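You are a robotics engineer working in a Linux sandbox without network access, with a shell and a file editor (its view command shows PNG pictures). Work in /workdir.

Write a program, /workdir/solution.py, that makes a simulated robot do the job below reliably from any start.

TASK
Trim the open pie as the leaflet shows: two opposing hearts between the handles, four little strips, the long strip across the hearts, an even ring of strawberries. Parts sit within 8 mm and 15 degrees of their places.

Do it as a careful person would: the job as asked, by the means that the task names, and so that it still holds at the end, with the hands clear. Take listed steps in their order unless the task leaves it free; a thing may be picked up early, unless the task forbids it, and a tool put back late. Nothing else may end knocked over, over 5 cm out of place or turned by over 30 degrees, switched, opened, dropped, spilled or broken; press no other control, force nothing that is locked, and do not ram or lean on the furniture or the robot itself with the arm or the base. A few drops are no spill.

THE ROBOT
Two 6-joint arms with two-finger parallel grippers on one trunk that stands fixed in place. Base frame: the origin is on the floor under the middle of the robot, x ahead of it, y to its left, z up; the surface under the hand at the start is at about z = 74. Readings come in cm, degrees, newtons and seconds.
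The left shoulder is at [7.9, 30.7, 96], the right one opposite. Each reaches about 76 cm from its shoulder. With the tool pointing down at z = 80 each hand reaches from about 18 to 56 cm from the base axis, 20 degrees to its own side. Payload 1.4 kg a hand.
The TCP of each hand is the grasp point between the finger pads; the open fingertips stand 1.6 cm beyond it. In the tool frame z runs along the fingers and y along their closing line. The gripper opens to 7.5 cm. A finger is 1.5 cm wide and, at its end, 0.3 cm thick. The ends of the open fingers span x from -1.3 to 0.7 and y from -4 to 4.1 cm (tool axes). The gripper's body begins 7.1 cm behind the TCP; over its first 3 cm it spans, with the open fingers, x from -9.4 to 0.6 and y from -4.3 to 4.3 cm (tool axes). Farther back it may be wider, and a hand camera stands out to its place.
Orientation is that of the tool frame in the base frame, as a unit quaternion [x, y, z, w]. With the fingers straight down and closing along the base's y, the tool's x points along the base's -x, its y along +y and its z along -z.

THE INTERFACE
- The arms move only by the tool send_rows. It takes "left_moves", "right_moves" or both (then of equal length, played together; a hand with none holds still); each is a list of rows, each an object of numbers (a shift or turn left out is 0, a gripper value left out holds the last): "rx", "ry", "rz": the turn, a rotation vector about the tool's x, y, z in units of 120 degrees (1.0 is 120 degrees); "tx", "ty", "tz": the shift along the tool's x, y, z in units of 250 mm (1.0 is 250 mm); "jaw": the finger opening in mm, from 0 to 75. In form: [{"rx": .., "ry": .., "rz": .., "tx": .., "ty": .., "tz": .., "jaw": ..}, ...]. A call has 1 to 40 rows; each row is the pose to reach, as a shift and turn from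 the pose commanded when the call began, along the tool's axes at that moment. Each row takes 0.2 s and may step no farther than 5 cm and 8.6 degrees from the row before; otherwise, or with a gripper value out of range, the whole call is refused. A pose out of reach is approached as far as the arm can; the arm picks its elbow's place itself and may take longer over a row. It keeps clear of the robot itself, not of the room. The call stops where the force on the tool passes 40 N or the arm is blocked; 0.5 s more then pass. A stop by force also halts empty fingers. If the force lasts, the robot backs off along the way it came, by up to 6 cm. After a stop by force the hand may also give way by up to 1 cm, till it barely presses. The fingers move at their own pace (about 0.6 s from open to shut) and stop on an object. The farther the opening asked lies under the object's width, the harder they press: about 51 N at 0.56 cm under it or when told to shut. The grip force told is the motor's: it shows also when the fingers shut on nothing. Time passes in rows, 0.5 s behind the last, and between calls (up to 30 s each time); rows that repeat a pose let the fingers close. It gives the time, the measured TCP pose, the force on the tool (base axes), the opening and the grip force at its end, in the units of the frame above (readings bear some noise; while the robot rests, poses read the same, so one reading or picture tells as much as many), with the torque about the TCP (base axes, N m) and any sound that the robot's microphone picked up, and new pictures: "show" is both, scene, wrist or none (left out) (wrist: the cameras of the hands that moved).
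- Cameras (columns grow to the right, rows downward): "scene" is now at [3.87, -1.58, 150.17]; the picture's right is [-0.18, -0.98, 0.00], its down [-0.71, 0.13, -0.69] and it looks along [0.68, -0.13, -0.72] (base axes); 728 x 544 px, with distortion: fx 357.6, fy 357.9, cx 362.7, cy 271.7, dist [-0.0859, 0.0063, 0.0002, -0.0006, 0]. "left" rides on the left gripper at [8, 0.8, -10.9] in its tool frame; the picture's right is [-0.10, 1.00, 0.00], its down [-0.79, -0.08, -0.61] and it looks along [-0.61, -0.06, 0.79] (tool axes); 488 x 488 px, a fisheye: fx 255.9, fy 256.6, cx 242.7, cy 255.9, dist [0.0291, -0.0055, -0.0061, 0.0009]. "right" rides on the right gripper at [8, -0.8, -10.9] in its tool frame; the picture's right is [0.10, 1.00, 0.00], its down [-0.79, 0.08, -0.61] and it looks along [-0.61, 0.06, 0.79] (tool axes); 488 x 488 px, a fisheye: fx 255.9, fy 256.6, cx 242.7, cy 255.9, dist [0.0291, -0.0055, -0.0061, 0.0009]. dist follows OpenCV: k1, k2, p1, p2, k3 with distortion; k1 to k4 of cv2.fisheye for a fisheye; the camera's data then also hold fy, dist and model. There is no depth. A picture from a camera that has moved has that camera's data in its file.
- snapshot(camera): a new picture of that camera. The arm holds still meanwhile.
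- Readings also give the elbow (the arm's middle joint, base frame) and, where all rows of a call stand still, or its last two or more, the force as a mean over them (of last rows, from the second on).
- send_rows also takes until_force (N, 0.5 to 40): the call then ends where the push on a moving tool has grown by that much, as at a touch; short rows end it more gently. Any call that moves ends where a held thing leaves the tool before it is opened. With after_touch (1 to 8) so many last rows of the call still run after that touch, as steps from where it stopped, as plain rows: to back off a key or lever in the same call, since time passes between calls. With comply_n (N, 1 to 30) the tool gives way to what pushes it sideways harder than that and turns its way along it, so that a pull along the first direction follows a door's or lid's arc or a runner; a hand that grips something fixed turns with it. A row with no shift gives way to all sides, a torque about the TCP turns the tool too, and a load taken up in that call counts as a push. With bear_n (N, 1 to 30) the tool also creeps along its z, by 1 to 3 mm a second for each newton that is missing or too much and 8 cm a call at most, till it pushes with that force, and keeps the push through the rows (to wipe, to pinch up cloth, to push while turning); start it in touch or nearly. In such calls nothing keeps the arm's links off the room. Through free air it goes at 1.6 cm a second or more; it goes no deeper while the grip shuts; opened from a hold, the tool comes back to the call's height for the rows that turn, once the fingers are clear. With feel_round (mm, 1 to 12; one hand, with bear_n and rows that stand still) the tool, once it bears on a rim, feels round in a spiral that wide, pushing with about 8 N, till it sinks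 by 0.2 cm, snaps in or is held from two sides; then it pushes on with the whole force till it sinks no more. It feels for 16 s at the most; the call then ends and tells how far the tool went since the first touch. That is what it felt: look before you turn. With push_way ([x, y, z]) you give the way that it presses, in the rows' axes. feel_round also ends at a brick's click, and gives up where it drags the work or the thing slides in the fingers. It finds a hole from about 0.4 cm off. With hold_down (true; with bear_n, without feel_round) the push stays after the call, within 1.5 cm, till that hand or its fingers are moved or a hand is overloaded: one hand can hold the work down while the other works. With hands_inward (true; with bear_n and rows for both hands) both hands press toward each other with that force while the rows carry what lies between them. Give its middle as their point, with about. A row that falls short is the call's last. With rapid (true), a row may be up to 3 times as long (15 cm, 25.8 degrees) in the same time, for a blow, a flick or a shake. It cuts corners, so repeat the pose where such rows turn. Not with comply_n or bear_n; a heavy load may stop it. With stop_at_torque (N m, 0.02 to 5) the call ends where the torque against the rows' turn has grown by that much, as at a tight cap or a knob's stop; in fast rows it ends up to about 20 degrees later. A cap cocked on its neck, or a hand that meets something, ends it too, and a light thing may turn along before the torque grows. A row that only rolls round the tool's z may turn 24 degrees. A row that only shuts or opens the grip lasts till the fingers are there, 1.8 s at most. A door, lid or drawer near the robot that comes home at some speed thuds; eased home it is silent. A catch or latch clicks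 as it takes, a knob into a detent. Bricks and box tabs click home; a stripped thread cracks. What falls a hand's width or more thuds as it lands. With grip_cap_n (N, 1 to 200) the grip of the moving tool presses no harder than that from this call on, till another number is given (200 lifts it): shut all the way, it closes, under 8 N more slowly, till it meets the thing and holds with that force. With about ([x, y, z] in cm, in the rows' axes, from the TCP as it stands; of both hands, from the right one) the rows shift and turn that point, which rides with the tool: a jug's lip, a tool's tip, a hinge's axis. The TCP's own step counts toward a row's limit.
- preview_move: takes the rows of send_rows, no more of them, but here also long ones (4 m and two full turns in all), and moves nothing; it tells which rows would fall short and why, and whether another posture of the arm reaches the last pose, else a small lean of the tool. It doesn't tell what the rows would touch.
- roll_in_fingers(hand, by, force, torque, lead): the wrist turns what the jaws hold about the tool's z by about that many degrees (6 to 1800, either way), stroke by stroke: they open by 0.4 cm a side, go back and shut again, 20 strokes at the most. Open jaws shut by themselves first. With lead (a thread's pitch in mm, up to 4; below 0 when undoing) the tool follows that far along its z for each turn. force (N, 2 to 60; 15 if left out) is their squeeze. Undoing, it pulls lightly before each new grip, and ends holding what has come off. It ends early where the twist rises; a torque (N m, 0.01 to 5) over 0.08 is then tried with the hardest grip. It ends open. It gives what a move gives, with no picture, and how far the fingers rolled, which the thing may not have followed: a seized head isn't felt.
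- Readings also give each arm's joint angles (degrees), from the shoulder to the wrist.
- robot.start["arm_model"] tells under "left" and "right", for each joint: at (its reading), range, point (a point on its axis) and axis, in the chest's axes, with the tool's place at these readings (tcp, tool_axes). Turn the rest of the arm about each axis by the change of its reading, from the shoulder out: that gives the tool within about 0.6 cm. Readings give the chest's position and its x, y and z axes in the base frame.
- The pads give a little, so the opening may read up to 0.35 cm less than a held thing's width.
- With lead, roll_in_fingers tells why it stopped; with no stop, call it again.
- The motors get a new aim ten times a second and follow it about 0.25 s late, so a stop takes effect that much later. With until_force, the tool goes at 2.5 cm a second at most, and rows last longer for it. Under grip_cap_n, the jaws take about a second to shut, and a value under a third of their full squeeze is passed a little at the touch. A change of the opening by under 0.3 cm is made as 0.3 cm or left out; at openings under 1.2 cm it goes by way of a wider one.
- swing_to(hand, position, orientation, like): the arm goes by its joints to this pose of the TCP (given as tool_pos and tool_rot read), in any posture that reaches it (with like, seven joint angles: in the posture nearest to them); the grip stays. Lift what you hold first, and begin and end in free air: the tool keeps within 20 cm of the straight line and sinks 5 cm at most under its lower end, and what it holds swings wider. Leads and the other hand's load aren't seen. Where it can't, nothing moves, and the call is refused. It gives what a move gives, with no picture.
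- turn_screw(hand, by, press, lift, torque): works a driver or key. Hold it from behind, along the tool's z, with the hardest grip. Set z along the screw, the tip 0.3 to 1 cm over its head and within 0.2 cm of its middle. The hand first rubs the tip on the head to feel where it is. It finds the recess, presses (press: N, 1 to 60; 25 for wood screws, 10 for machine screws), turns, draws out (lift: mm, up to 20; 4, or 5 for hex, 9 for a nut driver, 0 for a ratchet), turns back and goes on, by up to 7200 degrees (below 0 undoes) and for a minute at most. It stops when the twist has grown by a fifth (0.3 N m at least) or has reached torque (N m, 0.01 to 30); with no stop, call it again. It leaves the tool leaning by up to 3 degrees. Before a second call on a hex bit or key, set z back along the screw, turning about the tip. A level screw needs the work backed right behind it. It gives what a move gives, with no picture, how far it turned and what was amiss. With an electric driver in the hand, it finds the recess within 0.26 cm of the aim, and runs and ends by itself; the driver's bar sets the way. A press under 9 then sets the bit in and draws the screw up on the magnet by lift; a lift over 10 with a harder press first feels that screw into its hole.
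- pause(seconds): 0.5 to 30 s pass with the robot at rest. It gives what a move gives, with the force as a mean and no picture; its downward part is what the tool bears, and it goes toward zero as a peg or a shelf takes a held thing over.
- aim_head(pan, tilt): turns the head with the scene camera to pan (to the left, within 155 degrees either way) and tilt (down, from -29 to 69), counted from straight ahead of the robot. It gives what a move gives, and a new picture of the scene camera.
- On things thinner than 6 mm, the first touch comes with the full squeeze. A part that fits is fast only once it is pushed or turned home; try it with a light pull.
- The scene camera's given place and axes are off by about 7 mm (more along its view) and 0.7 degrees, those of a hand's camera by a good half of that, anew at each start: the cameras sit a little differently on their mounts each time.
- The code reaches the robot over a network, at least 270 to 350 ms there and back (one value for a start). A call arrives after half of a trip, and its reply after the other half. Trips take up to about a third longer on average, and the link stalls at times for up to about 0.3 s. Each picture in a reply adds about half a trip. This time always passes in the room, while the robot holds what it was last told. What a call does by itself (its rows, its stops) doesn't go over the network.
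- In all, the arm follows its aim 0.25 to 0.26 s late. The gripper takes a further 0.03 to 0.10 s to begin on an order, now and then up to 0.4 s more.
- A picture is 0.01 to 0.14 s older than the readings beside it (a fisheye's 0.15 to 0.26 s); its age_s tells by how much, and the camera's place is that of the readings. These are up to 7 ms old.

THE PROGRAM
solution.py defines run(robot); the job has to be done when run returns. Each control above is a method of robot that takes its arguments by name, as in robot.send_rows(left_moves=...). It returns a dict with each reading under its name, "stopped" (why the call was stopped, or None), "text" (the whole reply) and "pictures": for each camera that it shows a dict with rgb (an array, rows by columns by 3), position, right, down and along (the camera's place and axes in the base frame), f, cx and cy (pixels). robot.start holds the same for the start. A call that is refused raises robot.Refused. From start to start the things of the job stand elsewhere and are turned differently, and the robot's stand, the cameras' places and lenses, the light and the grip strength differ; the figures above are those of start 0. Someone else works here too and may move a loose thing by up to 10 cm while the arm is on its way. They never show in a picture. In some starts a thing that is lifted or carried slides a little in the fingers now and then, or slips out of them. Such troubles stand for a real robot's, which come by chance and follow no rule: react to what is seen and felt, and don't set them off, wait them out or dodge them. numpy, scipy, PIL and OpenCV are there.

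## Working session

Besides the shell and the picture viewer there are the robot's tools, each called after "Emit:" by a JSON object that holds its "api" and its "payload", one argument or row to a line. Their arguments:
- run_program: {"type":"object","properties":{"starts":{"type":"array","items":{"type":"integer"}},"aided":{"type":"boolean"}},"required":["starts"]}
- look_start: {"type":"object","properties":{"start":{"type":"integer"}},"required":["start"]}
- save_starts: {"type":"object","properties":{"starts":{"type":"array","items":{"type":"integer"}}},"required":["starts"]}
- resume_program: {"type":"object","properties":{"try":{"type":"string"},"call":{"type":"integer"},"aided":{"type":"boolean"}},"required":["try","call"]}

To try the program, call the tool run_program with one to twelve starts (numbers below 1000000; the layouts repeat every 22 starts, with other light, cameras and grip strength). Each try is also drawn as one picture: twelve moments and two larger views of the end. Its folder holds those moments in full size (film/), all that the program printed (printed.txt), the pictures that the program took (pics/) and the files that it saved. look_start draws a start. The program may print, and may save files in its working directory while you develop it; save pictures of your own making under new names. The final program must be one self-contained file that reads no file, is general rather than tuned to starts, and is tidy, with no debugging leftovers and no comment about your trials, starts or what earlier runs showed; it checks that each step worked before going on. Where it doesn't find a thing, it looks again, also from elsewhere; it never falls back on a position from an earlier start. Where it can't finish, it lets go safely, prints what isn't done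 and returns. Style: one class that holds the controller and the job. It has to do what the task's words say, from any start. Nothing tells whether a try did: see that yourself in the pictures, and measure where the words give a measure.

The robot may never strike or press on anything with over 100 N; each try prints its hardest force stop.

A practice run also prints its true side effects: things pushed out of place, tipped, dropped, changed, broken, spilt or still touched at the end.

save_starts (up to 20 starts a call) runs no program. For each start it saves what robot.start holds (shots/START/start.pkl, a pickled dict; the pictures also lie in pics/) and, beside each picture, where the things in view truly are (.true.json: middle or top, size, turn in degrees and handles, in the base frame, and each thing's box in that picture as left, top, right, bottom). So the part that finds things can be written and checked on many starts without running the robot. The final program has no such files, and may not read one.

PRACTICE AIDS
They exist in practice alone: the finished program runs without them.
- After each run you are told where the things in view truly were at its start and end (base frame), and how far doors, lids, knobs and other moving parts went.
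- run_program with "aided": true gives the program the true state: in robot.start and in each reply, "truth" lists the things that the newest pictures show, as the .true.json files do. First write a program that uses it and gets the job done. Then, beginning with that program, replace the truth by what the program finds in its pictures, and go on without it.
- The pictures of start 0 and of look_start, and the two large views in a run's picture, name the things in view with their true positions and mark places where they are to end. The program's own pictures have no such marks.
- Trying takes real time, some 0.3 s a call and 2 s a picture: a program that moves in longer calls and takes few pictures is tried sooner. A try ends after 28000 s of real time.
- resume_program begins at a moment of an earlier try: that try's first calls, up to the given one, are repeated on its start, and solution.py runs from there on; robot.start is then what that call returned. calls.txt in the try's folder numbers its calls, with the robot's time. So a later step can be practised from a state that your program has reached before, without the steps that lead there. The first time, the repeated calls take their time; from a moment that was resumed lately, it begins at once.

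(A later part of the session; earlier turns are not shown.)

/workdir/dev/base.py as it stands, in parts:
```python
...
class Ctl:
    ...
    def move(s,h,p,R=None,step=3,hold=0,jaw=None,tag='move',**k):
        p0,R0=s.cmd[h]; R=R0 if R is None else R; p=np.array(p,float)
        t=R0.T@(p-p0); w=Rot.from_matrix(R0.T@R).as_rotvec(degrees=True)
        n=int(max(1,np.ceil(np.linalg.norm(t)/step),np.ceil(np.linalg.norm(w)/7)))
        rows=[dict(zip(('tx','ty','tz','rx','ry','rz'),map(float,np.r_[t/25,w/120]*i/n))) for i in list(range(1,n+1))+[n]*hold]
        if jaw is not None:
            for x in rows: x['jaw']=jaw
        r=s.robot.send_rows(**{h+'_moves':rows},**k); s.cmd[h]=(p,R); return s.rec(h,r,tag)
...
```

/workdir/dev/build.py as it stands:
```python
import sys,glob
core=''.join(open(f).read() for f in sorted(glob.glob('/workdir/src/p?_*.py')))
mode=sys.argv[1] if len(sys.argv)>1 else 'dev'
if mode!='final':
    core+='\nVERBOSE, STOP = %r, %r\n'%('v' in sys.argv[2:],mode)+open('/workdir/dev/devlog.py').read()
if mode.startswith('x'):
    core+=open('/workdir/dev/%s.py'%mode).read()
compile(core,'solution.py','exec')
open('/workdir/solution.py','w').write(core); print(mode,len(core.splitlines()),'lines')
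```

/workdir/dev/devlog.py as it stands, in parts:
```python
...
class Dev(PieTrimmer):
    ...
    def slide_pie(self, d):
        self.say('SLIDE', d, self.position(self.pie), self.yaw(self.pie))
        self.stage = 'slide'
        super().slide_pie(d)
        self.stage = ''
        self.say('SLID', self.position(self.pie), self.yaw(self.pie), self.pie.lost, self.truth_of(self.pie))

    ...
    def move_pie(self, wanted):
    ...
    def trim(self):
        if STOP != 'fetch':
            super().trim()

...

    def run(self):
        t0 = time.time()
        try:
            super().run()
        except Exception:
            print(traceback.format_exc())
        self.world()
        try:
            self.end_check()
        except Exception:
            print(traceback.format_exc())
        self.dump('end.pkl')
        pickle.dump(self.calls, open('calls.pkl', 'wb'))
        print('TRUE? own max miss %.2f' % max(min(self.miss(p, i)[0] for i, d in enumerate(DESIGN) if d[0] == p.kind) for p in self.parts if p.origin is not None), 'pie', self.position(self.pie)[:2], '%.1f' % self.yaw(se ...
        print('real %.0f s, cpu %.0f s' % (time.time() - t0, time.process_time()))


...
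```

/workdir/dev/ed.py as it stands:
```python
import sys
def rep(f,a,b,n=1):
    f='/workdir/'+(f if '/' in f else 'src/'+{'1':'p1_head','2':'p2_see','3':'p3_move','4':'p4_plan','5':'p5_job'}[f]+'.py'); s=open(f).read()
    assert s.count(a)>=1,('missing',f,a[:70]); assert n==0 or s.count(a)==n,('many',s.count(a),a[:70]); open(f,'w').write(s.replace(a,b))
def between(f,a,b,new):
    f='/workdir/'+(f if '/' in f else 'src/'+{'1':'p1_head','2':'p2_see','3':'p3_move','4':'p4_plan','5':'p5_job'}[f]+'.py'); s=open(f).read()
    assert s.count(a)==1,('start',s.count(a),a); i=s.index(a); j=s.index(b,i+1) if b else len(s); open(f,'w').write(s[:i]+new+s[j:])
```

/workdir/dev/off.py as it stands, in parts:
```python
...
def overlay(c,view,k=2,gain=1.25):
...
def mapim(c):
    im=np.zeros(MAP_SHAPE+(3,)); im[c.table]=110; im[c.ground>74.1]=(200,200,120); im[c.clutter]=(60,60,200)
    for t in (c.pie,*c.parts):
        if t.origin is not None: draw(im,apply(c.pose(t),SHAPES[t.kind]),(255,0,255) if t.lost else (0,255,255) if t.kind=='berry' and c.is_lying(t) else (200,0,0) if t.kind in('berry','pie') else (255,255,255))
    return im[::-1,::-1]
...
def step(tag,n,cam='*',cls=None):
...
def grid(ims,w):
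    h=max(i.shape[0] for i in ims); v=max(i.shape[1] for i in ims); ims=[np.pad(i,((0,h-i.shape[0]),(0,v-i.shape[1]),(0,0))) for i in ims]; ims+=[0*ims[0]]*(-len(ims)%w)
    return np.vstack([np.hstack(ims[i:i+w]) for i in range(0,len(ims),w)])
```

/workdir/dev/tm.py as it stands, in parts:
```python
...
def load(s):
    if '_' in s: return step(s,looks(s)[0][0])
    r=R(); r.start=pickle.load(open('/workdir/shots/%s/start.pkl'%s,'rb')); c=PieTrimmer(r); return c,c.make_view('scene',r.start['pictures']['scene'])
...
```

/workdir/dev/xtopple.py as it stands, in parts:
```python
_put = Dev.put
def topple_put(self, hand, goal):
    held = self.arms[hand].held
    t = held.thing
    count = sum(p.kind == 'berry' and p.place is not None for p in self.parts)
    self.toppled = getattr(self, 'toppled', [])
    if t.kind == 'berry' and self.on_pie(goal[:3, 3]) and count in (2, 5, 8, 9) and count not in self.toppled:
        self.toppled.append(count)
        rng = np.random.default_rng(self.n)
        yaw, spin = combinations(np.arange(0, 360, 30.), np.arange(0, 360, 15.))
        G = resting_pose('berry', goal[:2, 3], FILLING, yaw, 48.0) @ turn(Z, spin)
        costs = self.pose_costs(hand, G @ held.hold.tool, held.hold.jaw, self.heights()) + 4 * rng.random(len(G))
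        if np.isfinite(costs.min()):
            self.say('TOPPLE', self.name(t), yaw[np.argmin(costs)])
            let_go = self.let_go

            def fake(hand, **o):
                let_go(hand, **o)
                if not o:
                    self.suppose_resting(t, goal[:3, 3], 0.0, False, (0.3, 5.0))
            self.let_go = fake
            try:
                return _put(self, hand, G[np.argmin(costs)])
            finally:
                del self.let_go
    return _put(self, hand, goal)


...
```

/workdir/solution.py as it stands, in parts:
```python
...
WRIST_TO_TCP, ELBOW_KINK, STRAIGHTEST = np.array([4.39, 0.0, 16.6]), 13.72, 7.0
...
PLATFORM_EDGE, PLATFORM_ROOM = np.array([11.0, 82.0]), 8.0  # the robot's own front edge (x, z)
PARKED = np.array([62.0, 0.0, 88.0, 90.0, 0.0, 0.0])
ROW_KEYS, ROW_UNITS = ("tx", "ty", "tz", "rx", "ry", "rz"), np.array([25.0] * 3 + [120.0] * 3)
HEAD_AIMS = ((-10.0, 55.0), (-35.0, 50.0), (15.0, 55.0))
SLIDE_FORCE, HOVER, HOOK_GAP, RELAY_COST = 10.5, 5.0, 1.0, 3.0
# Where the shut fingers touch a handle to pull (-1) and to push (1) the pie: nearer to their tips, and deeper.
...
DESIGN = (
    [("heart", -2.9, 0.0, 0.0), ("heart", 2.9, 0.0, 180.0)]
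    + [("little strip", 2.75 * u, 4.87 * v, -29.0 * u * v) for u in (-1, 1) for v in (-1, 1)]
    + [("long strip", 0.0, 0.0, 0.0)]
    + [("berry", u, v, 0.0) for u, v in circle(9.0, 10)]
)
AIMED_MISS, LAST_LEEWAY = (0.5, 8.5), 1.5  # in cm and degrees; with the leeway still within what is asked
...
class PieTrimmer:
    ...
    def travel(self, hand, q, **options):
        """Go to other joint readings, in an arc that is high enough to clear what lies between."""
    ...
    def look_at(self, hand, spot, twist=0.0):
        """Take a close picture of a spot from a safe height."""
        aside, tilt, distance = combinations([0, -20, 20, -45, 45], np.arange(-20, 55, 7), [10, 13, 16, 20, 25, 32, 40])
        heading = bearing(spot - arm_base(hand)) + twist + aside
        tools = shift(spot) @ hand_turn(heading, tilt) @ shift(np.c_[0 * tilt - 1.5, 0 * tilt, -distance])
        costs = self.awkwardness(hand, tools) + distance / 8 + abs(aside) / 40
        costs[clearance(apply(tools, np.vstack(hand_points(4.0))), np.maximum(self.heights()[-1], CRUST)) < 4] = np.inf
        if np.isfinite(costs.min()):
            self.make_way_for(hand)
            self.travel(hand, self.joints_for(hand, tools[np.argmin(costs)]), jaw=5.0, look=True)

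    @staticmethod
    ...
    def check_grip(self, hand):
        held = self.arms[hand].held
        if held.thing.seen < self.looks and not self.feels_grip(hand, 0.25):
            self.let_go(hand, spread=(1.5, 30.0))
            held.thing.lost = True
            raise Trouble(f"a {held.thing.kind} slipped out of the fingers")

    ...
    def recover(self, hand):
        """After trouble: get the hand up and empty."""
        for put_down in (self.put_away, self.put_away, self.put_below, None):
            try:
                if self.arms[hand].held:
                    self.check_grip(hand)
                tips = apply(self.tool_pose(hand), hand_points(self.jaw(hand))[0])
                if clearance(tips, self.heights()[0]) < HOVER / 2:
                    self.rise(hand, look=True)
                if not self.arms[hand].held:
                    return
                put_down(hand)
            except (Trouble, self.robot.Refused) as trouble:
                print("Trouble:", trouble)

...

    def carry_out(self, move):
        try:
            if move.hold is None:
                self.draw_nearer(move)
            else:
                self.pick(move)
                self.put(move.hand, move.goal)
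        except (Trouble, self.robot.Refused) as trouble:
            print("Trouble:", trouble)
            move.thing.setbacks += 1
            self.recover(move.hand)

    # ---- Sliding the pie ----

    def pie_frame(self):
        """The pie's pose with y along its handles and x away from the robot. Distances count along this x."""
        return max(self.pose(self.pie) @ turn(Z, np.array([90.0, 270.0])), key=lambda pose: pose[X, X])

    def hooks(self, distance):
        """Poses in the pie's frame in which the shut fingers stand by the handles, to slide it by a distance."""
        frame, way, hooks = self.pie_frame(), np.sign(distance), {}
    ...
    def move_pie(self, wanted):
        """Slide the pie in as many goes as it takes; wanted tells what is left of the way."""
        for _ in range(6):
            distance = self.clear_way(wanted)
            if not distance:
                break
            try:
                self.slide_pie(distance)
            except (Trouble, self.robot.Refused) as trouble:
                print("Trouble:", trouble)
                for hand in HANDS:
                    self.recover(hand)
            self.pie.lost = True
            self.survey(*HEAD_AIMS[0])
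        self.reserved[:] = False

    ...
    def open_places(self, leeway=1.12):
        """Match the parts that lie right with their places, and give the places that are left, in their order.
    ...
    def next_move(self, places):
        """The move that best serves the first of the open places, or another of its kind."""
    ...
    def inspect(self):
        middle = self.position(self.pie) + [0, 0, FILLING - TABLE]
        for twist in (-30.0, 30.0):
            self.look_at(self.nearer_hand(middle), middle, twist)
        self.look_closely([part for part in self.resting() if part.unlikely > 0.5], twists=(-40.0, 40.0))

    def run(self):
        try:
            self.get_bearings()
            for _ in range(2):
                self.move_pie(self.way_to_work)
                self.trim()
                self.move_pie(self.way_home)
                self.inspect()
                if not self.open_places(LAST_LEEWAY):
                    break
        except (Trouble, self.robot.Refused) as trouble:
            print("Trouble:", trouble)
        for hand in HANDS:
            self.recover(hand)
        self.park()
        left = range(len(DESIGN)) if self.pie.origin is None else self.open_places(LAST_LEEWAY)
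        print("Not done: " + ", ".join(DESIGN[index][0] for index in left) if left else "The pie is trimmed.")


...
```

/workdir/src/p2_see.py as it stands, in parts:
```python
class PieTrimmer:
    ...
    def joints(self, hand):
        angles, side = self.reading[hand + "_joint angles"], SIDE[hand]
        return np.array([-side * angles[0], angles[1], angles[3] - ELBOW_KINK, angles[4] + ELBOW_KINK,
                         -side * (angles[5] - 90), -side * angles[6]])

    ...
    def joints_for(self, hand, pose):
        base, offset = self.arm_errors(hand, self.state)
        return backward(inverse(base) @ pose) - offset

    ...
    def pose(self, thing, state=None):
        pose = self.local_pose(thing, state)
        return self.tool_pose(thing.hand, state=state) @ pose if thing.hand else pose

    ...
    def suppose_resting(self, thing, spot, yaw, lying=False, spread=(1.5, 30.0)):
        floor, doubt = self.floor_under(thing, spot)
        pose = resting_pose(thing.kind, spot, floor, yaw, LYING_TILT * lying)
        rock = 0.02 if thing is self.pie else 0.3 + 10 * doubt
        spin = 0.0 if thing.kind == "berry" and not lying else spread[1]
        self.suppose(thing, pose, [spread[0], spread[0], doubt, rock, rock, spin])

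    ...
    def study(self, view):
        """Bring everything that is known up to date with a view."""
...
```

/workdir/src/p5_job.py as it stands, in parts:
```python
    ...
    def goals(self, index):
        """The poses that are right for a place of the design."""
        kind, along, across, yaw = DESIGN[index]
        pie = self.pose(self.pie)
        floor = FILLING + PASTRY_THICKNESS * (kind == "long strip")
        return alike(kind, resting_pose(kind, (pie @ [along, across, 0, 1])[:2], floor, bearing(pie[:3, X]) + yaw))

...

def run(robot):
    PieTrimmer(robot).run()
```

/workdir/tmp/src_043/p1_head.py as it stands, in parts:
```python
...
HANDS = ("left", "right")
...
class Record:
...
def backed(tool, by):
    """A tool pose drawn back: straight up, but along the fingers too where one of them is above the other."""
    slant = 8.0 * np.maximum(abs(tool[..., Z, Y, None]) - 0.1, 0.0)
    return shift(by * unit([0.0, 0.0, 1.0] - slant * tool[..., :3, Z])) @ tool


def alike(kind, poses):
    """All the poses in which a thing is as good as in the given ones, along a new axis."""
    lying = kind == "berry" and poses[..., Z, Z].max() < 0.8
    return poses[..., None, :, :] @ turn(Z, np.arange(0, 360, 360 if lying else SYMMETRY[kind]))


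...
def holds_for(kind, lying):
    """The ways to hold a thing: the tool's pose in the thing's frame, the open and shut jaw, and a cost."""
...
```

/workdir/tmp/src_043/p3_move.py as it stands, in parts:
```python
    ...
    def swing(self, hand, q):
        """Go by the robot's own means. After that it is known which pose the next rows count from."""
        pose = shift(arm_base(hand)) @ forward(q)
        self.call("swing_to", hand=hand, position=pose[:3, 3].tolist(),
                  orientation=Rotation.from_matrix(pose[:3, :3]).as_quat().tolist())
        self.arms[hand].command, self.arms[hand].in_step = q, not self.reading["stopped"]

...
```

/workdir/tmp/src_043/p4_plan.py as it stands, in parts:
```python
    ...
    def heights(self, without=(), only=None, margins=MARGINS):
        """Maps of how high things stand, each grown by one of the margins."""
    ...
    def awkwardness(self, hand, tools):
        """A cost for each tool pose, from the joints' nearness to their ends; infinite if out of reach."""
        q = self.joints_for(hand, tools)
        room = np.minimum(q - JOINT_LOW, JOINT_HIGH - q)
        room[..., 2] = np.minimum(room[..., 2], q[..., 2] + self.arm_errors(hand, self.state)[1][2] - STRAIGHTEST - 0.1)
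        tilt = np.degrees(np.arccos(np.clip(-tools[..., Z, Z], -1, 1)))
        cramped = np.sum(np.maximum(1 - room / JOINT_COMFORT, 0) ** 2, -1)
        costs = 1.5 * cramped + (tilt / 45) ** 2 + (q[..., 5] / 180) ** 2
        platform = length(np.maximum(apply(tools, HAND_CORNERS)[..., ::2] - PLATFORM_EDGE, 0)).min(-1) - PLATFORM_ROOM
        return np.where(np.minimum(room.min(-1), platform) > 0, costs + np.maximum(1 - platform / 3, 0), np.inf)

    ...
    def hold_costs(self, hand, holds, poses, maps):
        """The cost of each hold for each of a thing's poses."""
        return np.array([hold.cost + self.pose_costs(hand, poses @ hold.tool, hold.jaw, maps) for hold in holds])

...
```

```bash
cd /workdir; python - <<'E'
import sys; sys.path.insert(0,'/workdir/dev')
from off import *
C=pickle.load(open('runs/044_start8/calls.pkl','rb'))
for k in C:
    if k['n'] in (136,137,138,148,149,150,151,152,153,154,156,157,158):
        r=k['r']; print(k['n'],r['right_tool_pos'],'F',r['right_ft_force'],r['right_wrist_torque'],'q',r['right_joint angles'],'el',r['right_elbow'])
print([k for k in C if k['n']==150][0]['r']['text'][:700])
ims=[]
for n in (148,149,153):
    c,v=step('044_start8',n,'right'); c.study(v); ims.append(overlay(c,v,k=1))
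ims.append(cv2.resize(mapim(c),None,fx=1,fy=1))
cv2.imwrite('tmp/v.png',np.clip(grid([i[:,:600] if i.shape[1]<600 else i[:,232:] for i in ims],2),0,255).astype(np.uint8)[:,:,::-1])
E
ls runs/044_start8/film
```

```text
136 [59.34, -32.08, 85.82] F [-1.6, 0.5, 1.1] [0.01, 0.02, -0.09] q [-2.9, 49.8, 0.0, 62.1, 43.4, 83.7, -16.7] el [28.1, -31.1, 112.98]
137 [59.36, -32.7, 82.36] F [0.3, 0.8, 1.7] [-0.03, 0.03, -0.04] q [-3.5, 52.0, 0.0, 66.0, 37.4, 83.4, -17.1] el [28.79, -31.42, 112.2]
138 [59.4, -32.17, 81.02] F [0.1, -0.5, 0.8] [-0.04, 0.04, 0.02] q [-3.0, 52.9, 0.0, 67.5, 34.9, 83.5, -16.8] el [29.02, -31.19, 111.9]
148 [38.76, -58.65, 82.14] F [-0.3, -0.3, -3.0] [0.0, -0.06, 0.02] q [-40.6, 36.8, 0.0, 92.1, 33.9, 92.4, 3.1] el [19.51, -41.6, 117.11]
149 [59.64, -37.59, 85.97] F [-10.6, 1.2, -1.0] [0.07, -0.02, 0.06] q [-8.1, 68.1, 0.0, 25.6, 71.4, 98.9, 36.2] el [32.19, -33.71, 105.9]
150 [57.65, -37.56, 82.49] F [6.3, -1.2, -1.2] [-0.01, 0.06, -0.01] q [-8.3, 71.7, 0.0, 26.0, 73.8, 98.8, 36.1] el [32.81, -33.89, 104.3]
151 [57.96, -37.58, 82.55] F [-9.3, 1.3, -3.2] [0.0, -0.04, 0.03] q [-8.3, 71.4, 0.0, 26.4, 73.0, 98.8, 36.1] el [32.71, -33.92, 104.42]
152 [57.82, -37.5, 82.09] F [3.9, -0.3, -1.3] [0.0, -0.02, 0.01] q [-8.2, 71.5, 0.0, 27.2, 72.5, 98.9, 36.1] el [32.82, -33.9, 104.4]
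153 [57.89, -37.5, 84.84] F [-35.5, 5.5, -10.6] [-0.12, -0.68, 0.0] q [-8.2, 67.8, 0.0, 28.4, 73.2, 98.8, 36.1] el [32.2, -33.79, 105.99]
154 [58.17, -37.51, 84.58] F [8.7, -1.4, 0.0] [0.06, 0.07, -0.02] q [-8.2, 69.0, 0.0, 26.5, 73.5, 98.9, 36.1] el [32.39, -33.81, 105.5]
156 [59.56, -37.79, 88.46] F [6.8, -1.4, -0.3] [-0.06, -0.07, 0.02] q [-8.3, 65.1, 0.0, 25.8, 72.3, 98.8, 36.1] el [31.71, -33.68, 107.1]
157 [59.2, -37.74, 87.53] F [-2.4, -0.8, -2.2] [-0.01, 0.01, -0.02] q [-8.3, 65.3, 0.0, 27.5, 71.8, 98.8, 36.1] el [31.71, -33.71, 107.0]
158 [56.92, -31.28, 86.73] F [6.6, 1.4, 0.5] [0.04, 0.05, 0.07] q [5.7, 41.4, 0.0, 77.8, 39.0, 125.1, 62.7] el [25.39, -28.01, 115.79]
t: 414.3
left_tool_pos: [16.94, 50.86, 99.38]
left_tool_rot: [-0.516, 0.856, 0.01, 0.016]
left_ft_force: [1.1, 0.3, 0.4]
left_wrist_torque: [-0.03, -0.01, 0.01]
left_gripper_width: 5.01
left_grip_force: 0.1
left_joint angles: [-62.3, -0.4, 0.0, 101.5, 76.6, 90.0, -0.1]
left_elbow: [6.82, 31.6, 122.41]
right_tool_pos: [57.65, -37.56, 82.49]
right_tool_rot: [0.38, 0.919, -0.057, 0.091]
right_ft_force: [6.3, -1.2, -1.2]
right_wrist_torque: [-0.01, 0.06, -0.01]
right_gripper_width: 2.74
right_grip_force: 0.7
right_joint angles: [-8.3, 71.7, 0.0, 26.0, 73.8, 98.8, 36.1]
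right_elbow: [32.81, -33.89, 104.3]
right joints allow a turn about the tool's z of: [80.0, -10.0]
chest position: [0.0, -0.0, 9
00_0s.png
01_26s.png
02_58s.png
03_87s.png
04_109s.png
05_141s.png
06_189s.png
07_244s.png
08_312s.png
09_391s.png
10_511s.png
11_585s.png
```

View /workdir/tmp/v.png

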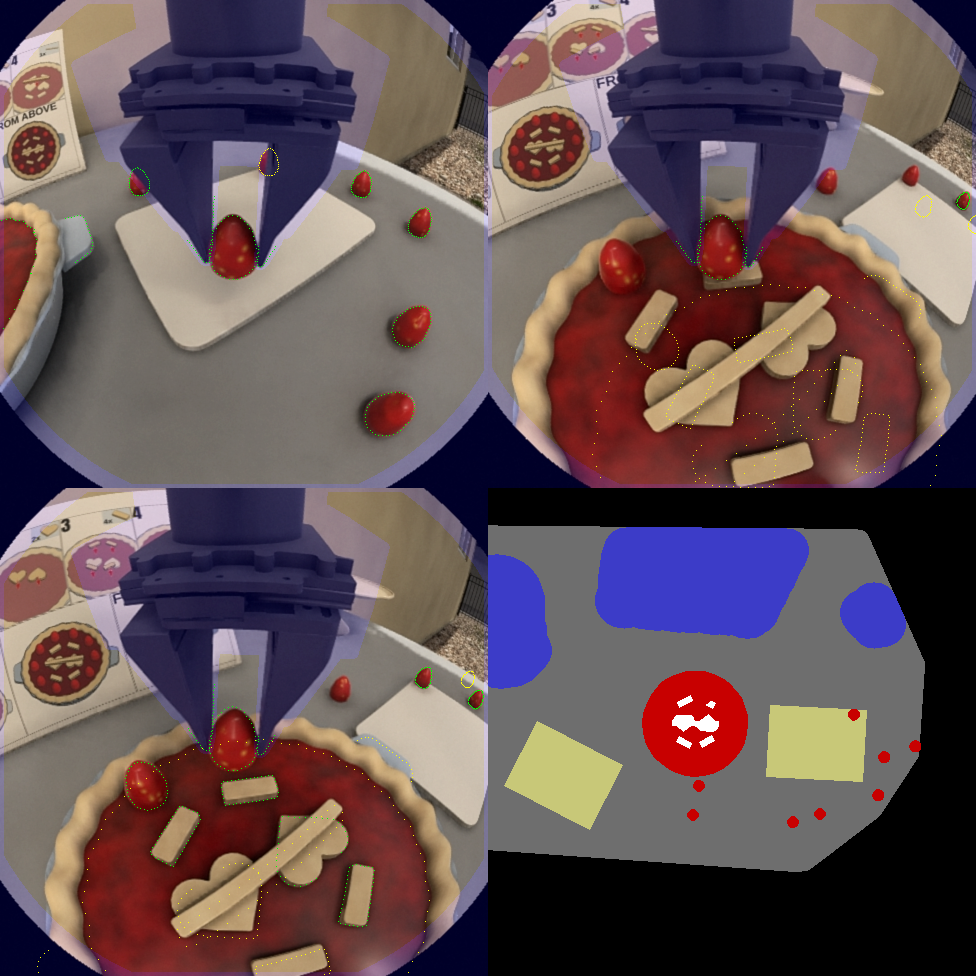

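View /workdir/runs/044_start8/film.png

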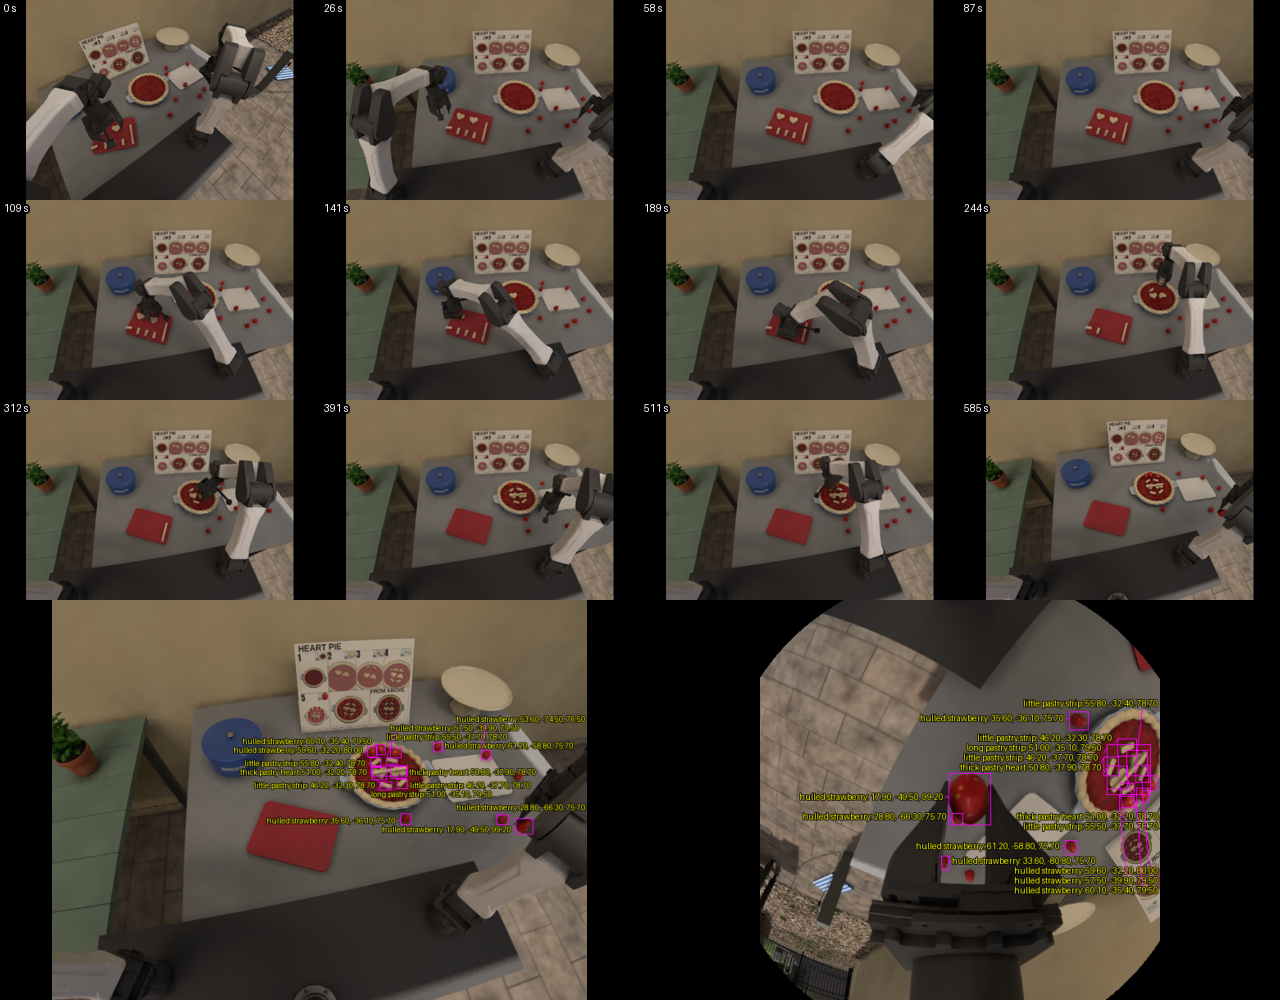

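```bash
cd /workdir; cat > tmp/el.py <<'E'
import pickle,glob,numpy as np,collections
A=[];S=[]
for f in sorted(glob.glob('runs/0[34][0-9]_*/calls.pkl')):
    if int(f[5:8])<36: continue
    C=pickle.load(open(f,'rb')); prev=None
    for k in C:
        for h in k['hands']:
            r=k['r']; e=r[h+'_joint angles'][3]-13.72; e0=prev['r'][h+'_joint angles'][3]-13.72 if prev else 90
            if prev and np.abs(np.subtract(prev['r'][h+'_joint angles'],r[h+'_joint angles'])).max()<.15 and not r['stopped']: continue
            st=bool(r['stopped'] and 'force' in r['stopped'])
            A.append((min(e,e0),e,np.linalg.norm(r[h+'_ft_force']),st,{'':0,'pick':1,'put':2,'rake':3,'slide':4}[k['stage']]))
            if st: S.append((f[5:-10],k['n'],k['stage'],round(e0),round(e)))
        prev=k
A=np.array(A); print(len(A),S)
for lo,hi in ((0,9),(9,12),(12,15),(15,18),(18,22),(22,26),(26,32),(32,45),(45,200)):
    B=A[(A[:,0]>=lo)&(A[:,0]<hi)]; E=A[(A[:,1]>=lo)&(A[:,1]<hi)&(A[:,4]!=4)]
    print(lo,hi,len(B),'stops',int(B[:,3].sum()),'stage',np.bincount(B[:,4].astype(int),minlength=5),'F',np.percentile(E[:,2],[50,90,100]).round(0) if len(E) else '')
E
python tmp/el.py; python - <<'E'
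import sys; sys.path.insert(0,'/workdir/dev')
from off import *
c,v=step('044_start8',141,'right'); c.study(v)
b=c.parts[14]; G=c.goals(14); maps=c.heights(without=[b]); H=holds_for('berry',False)
K=c.hold_costs('right',H,G,maps); T=c.hold_costs('right',H,alike('berry',c.pose(b)),maps).min(1)
tot=K+T[:,None]
for f in np.argsort(tot.ravel())[:8]:
    k,j=np.unravel_index(f,tot.shape); tool=G[j]@H[k].tool
    print(round(tot[k,j],2),round(K[k,j],2),c.joints_for('right',tool).round(),c.joints_for('right',backed(tool,5)).round()[2])
E
```

```text
31224 [('044_start8', 150, 'put', 12, 12), ('044_start8', 151, 'put', 12, 13), ('044_start8', 152, 'put', 13, 13), ('044_start8', 154, 'put', 15, 13), ('044_start8', 156, 'put', 15, 12)]
0 9 66 stops 0 stage [ 5 42  6 13  0] F [4. 6. 9.]
9 12 79 stops 1 stage [ 5 59 15  0  0] F [ 4.  7. 11.]
12 15 110 stops 4 stage [ 7 61 32  7  3] F [ 4.  8. 37.]
15 18 134 stops 0 stage [ 0 70 19  9 36] F [ 3.  7. 13.]
18 22 222 stops 0 stage [  0 111  49  26  36] F [ 5.  8. 14.]
22 26 380 stops 0 stage [ 12 201  89  24  54] F [ 4.  8. 14.]
26 32 1385 stops 0 stage [ 69 533 302  55 426] F [ 4.  8. 14.]
32 45 5633 stops 0 stage [ 685 1711 1947   97 1193] F [ 3.  7. 13.]
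45 200 23215 stops 0 stage [3012 6252 4803  316 8832] F [ 2.  5. 12.]
1.8 1.7 [-9. 67. 27. 72.  9. 36.] 13.0
1.84 1.51 [-12.  57.  46.  58. -21. -53.] 39.0
1.9 1.74 [-7. 63. 34. 69. 15. 52.] 23.0
1.91 1.47 [-13.  55.  51.  53. -24. -54.] 45.0
2.12 1.33 [-18.  61.  41.  72. -13. 103.] 34.0
2.13 1.56 [-14.  53.  56.  49. -28. -54.] 51.0
2.13 1.8 [-5. 62. 37. 69. 25. 69.] 28.0
2.15 1.27 [-19.  61.  43.  69. -17. 102.] 37.0
```

```bash
cd /workdir; python - <<'E'
import sys; sys.path.insert(0,'/workdir/dev')
from ed import *
rep('4','''        costs = 1.5 * cramped + (tilt / 45) ** 2 + (q[..., 5] / 180) ** 2
''','''        stretched = np.maximum(1 - room[..., 2] / 17, 0)  # there friction reads as a large force, and stops the arm
        costs = 1.5 * cramped + 4.0 * stretched + (tilt / 45) ** 2 + (q[..., 5] / 180) ** 2
''')
s=open('/workdir/dev/xtopple.py').read()
s=s[:s.index("            let_go = self.let_go")]+'''            self.fake = goal[:3, 3]
            try:
                return _put(self, hand, G[np.argmin(costs)])
            finally:
                self.fake = None
    return _put(self, hand, goal)


_let_go = Dev.let_go


def fake_let_go(self, hand, **o):
    t = self.arms[hand].held.thing
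    _let_go(self, hand, **o)
    if not o and self.fake is not None:
        self.suppose_resting(t, self.fake, 0.0, False, (0.3, 5.0))


Dev.put, Dev.let_go, Dev.fake = topple_put, fake_let_go, None
SEARCHES = 14
'''
open('/workdir/dev/xtopple.py','w').write(s)
open('/workdir/dev/xesc.py','w').write('''

def run(robot):
    c = object.__new__(PieTrimmer)
    c.robot, c.reading = robot, robot.start
    c.arms = {h: Record(lean=0.0) for h in HANDS}
    def say(tag):
        print(tag, c.joints('right').round(1), c.reading['right_tool_pos'], c.reading['right_ft_force'], (c.reading['stopped'] or '')[:70])
    say('start')
    q0 = c.joints('right')
    for k in range(2):
        c.swing('right', c.joints('right') + [0, -22, 30, -8, 0, 0]); say('bend')
        c.swing('right', q0 + [0, -4, 0, 0, 0, 0]); say('back')
''')
E
python dev/build.py xesc
```

```text
xesc 1892 lines
```

Emit:
{"api": "resume_program", "payload": {
  "try": "runs/044_start8",
  "call": 150
}}

```text
start 8: the program ran to its end; ended at 420 s after 4 calls; force stops 1, the hardest at 40 N; side effects: tart berry8 is still touched; picture: runs/045_start8/film.png
truly, at the start (base frame, cm): thick pastry heart middle [43.6, 2.8, 75.2], turned -124.0 degrees; thick pastry heart middle [39.9, -4.7, 75.2], turned -108.0 degrees; little pastry strip middle [37.6, 9.9, 75.2], turned -103.0 degrees; little pastry strip middle [34.8, 4.6, 75.2], turned -22.0 degrees; little pastry strip middle [32.8, 0.4, 75.2], turned -30.0 degrees; little pastry strip middle [30.7, -3.8, 75.2], turned -22.0 degrees; long pastry strip middle [31.8, -9.9, 75.2], turned -24.0 degrees; hulled strawberry middle [34.7, -44.8, 75.7], turned 77.0 degrees; hulled strawberry middle [33.6, -80.8, 75.7], turned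 85.0 degrees; hulled strawberry middle [55.4, -54.4, 76.5], turned -61.0 degrees; hulled strawberry middle [26.7, -59.6, 75.7], turned -106.0 degrees; hulled strawberry middle [28.2, -34.6, 75.7], turned 51.0 degrees; hulled strawberry middle [61.2, -58.8, 75.7], turned 133.0 degrees; hulled strawberry middle [53.6, -74.5, 76.5], turned -28.0 degrees; hulled strawberry middle [28.8, -66.3, 75.7], turned 119.0 degrees; hulled strawberry middle [39.2, -57.8, 76.5], turned -96.0 degrees
truly, at the end (base frame, cm): thick pastry heart middle [50.8, -37.9, 78.7], turned 89.0 degrees; thick pastry heart middle [51.0, -32.2, 78.7], turned -90.0 degrees; little pastry strip middle [46.2, -37.7, 78.7], turned -59.0 degrees; little pastry strip middle [46.2, -32.3, 78.7], turned -119.0 degrees; little pastry strip middle [55.7, -37.9, 78.7], turned -119.0 degrees; little pastry strip middle [55.8, -32.2, 78.7], turned -61.0 degrees; long pastry strip middle [51.0, -35.1, 79.5], turned -91.0 degrees; hulled strawberry middle [35.6, -36.1, 75.7], turned 70.0 degrees; hulled strawberry middle [33.6, -80.8, 75.7], turned 85.0 degrees; hulled strawberry middle [59.6, -32.2, 80.0], turned -17.0 degrees; hulled strawberry middle [26.7, -59.6, 75.7], turned -106.0 degrees; hulled strawberry middle [28.2, -34.6, 75.7], turned 51.0 degrees; hulled strawberry middle [61.2, -58.8, 75.7], turned 133.0 degrees; hulled strawberry middle [53.6, -74.5, 76.5], turned -28.0 degrees; hulled strawberry middle [28.8, -66.3, 75.7], turned 119.0 degrees; hulled strawberry middle [57.5, -37.4, 84.9], turned -96.0 degrees
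start [-8.3 71.7 12.3 87.5  8.8 36.1] [57.67, -37.53, 82.48] [6.9, -1.1, -1.0] stopped in row 2 (right hand): the force on the tool passed its limit 
bend [-8.2 50.9 42.3 79.9  8.8 36.1] [52.61, -36.72, 86.79] [10.2, -0.7, -0.2] 
back [-8.3 67.1 12.6 86.9  8.8 36.1] [58.72, -37.65, 86.35] [-10.2, 0.9, -2.1] 
bend [-8.2 46.4 41.3 80.3  8.8 36.1] [53.39, -36.84, 90.79] [8.4, -1.1, 1.6] 
back [-8.4 66.4 14.  86.   8.8 36.1] [58.73, -37.73, 86.38] [-10.2, 1.2, -1.4]
```

```bash
cd /workdir; python - <<'E'
import sys; sys.path.insert(0,'/workdir/dev')
from ed import *
rep('1','''PARKED = np.array([62.0, 0.0, 88.0, 90.0, 0.0, 0.0])
''','''PARKED = np.array([62.0, 0.0, 88.0, 90.0, 0.0, 0.0])
STRETCHED = 24.0  # with the elbow straighter than this, friction can read as a force that stops the arm
ELBOW_BEND = np.array([0.0, -22.0, 30.0, -8.0, 0.0, 0.0])  # takes the hand up and back
''')
rep('4','''        stretched = np.maximum(1 - room[..., 2] / 17, 0)  # there friction reads as a large force, and stops the arm
''','''        stretched = np.maximum(1 - room[..., 2] / (STRETCHED - STRAIGHTEST), 0)
''')
rep('5','''            try:
                if self.arms[hand].held:
                    self.check_grip(hand)
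''','''            try:
                if not self.arms[hand].in_step and self.joints(hand)[2] < STRETCHED:
                    self.swing(hand, self.joints(hand) + ELBOW_BEND)
                if self.arms[hand].held:
                    self.check_grip(hand)
''')
between('5','''    def carry_out(self, move):''','''    # ---- Sliding the pie''','''    def attempt(self, step, *arguments, **options):
        """Do a step, and tell whether it worked. If not, the hands end up empty and clear."""
        try:
            step(*arguments, **options)
        except (Trouble, self.robot.Refused) as trouble:
            print("Trouble:", trouble)
            for hand in HANDS:
                self.recover(hand)
            return False
        return True

    def carry_out(self, move):
        if move.hold is None:
            worked = self.attempt(self.draw_nearer, move)
        else:
            worked = self.attempt(self.pick, move) and self.attempt(self.put, move.hand, move.goal)
        move.thing.setbacks += not worked

''')
between('5','''            try:
                self.slide_pie(distance)''','''            self.pie.lost = True''','''            self.attempt(self.slide_pie, distance)
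''')
between('5','''    def run(self):''','''        left = range(len(DESIGN))''','''    def work(self):
        """Bring the pie near, trim it, and put it back."""
        if self.open_places(LAST_LEEWAY):
            self.move_pie(self.way_to_work)
            self.trim()
        self.move_pie(self.way_home)
        self.inspect()

    def run(self):
        self.attempt(self.get_bearings)
        for _ in range(3):
            if self.pie.origin is None or self.attempt(self.work) and not self.open_places(LAST_LEEWAY):
                break
        self.attempt(self.park)
''')
rep('3','''            self.travel(hand, self.joints_for(hand, tools[np.argmin(costs)]), jaw=5.0, look=True)
''','''            self.attempt(self.travel, hand, self.joints_for(hand, tools[np.argmin(costs)]), jaw=5.0, look=True)
''')
E
python dev/build.py xtopple; awk 'length>120' src/*.py | wc -l; python -m pyflakes solution.py 2>/dev/null | head; python - <<'E'
import sys; sys.path.insert(0,'/workdir/dev')
from off import *
c,v=step('044_start8',141,'right'); c.study(v)
m=c.next_move(c.open_places()); t=m.goal@m.hold.tool
print(m.cost,c.joints_for(m.hand,t).round(),c.joints_for(m.hand,backed(t,5)).round())
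E
cat dev/sl.sh; grep -n "STOP" dev/devlog.py | cut -c1-120
```

```text
xtopple 1920 lines
0
2.763835021237059 [-12.  57.  46.  58. -21. -53.] [-12.  55.  39.  68. -21. -53.]
#!/bin/bash
for d in /workdir/runs/$1_start*; do s=${d##*start}; echo -n "$s: "; /workdir/dev/lg.sh $1_start$s "SLIDE|SURVEYED|STOPPED" 90 | awk '{$1="";$2="";print}' | tr '\n' ';' | sed 's/ 7[34]\.[0-9]*\]/]/g; s/SURVEYED//g; s/False//g; s/  */ /g; s/\(\.[0-9]\)[0-9]*/\1/g; s/SLIDE \([-0-9.]*\) [^;]*;/>\1/g; s/STOPPED[^;]*;/STOP/g' | cut -c1-400; echo; done
43:            self.say('STOPPED', self.reading['stopped'])
151:        if STOP == 'bearings':
161:        if STOP == 'fetch' and wanted.__name__ == 'way_home':
165:        if STOP != 'fetch':
169:        if not self.robot.start.get('truth') or STOP == 'fetch':
```

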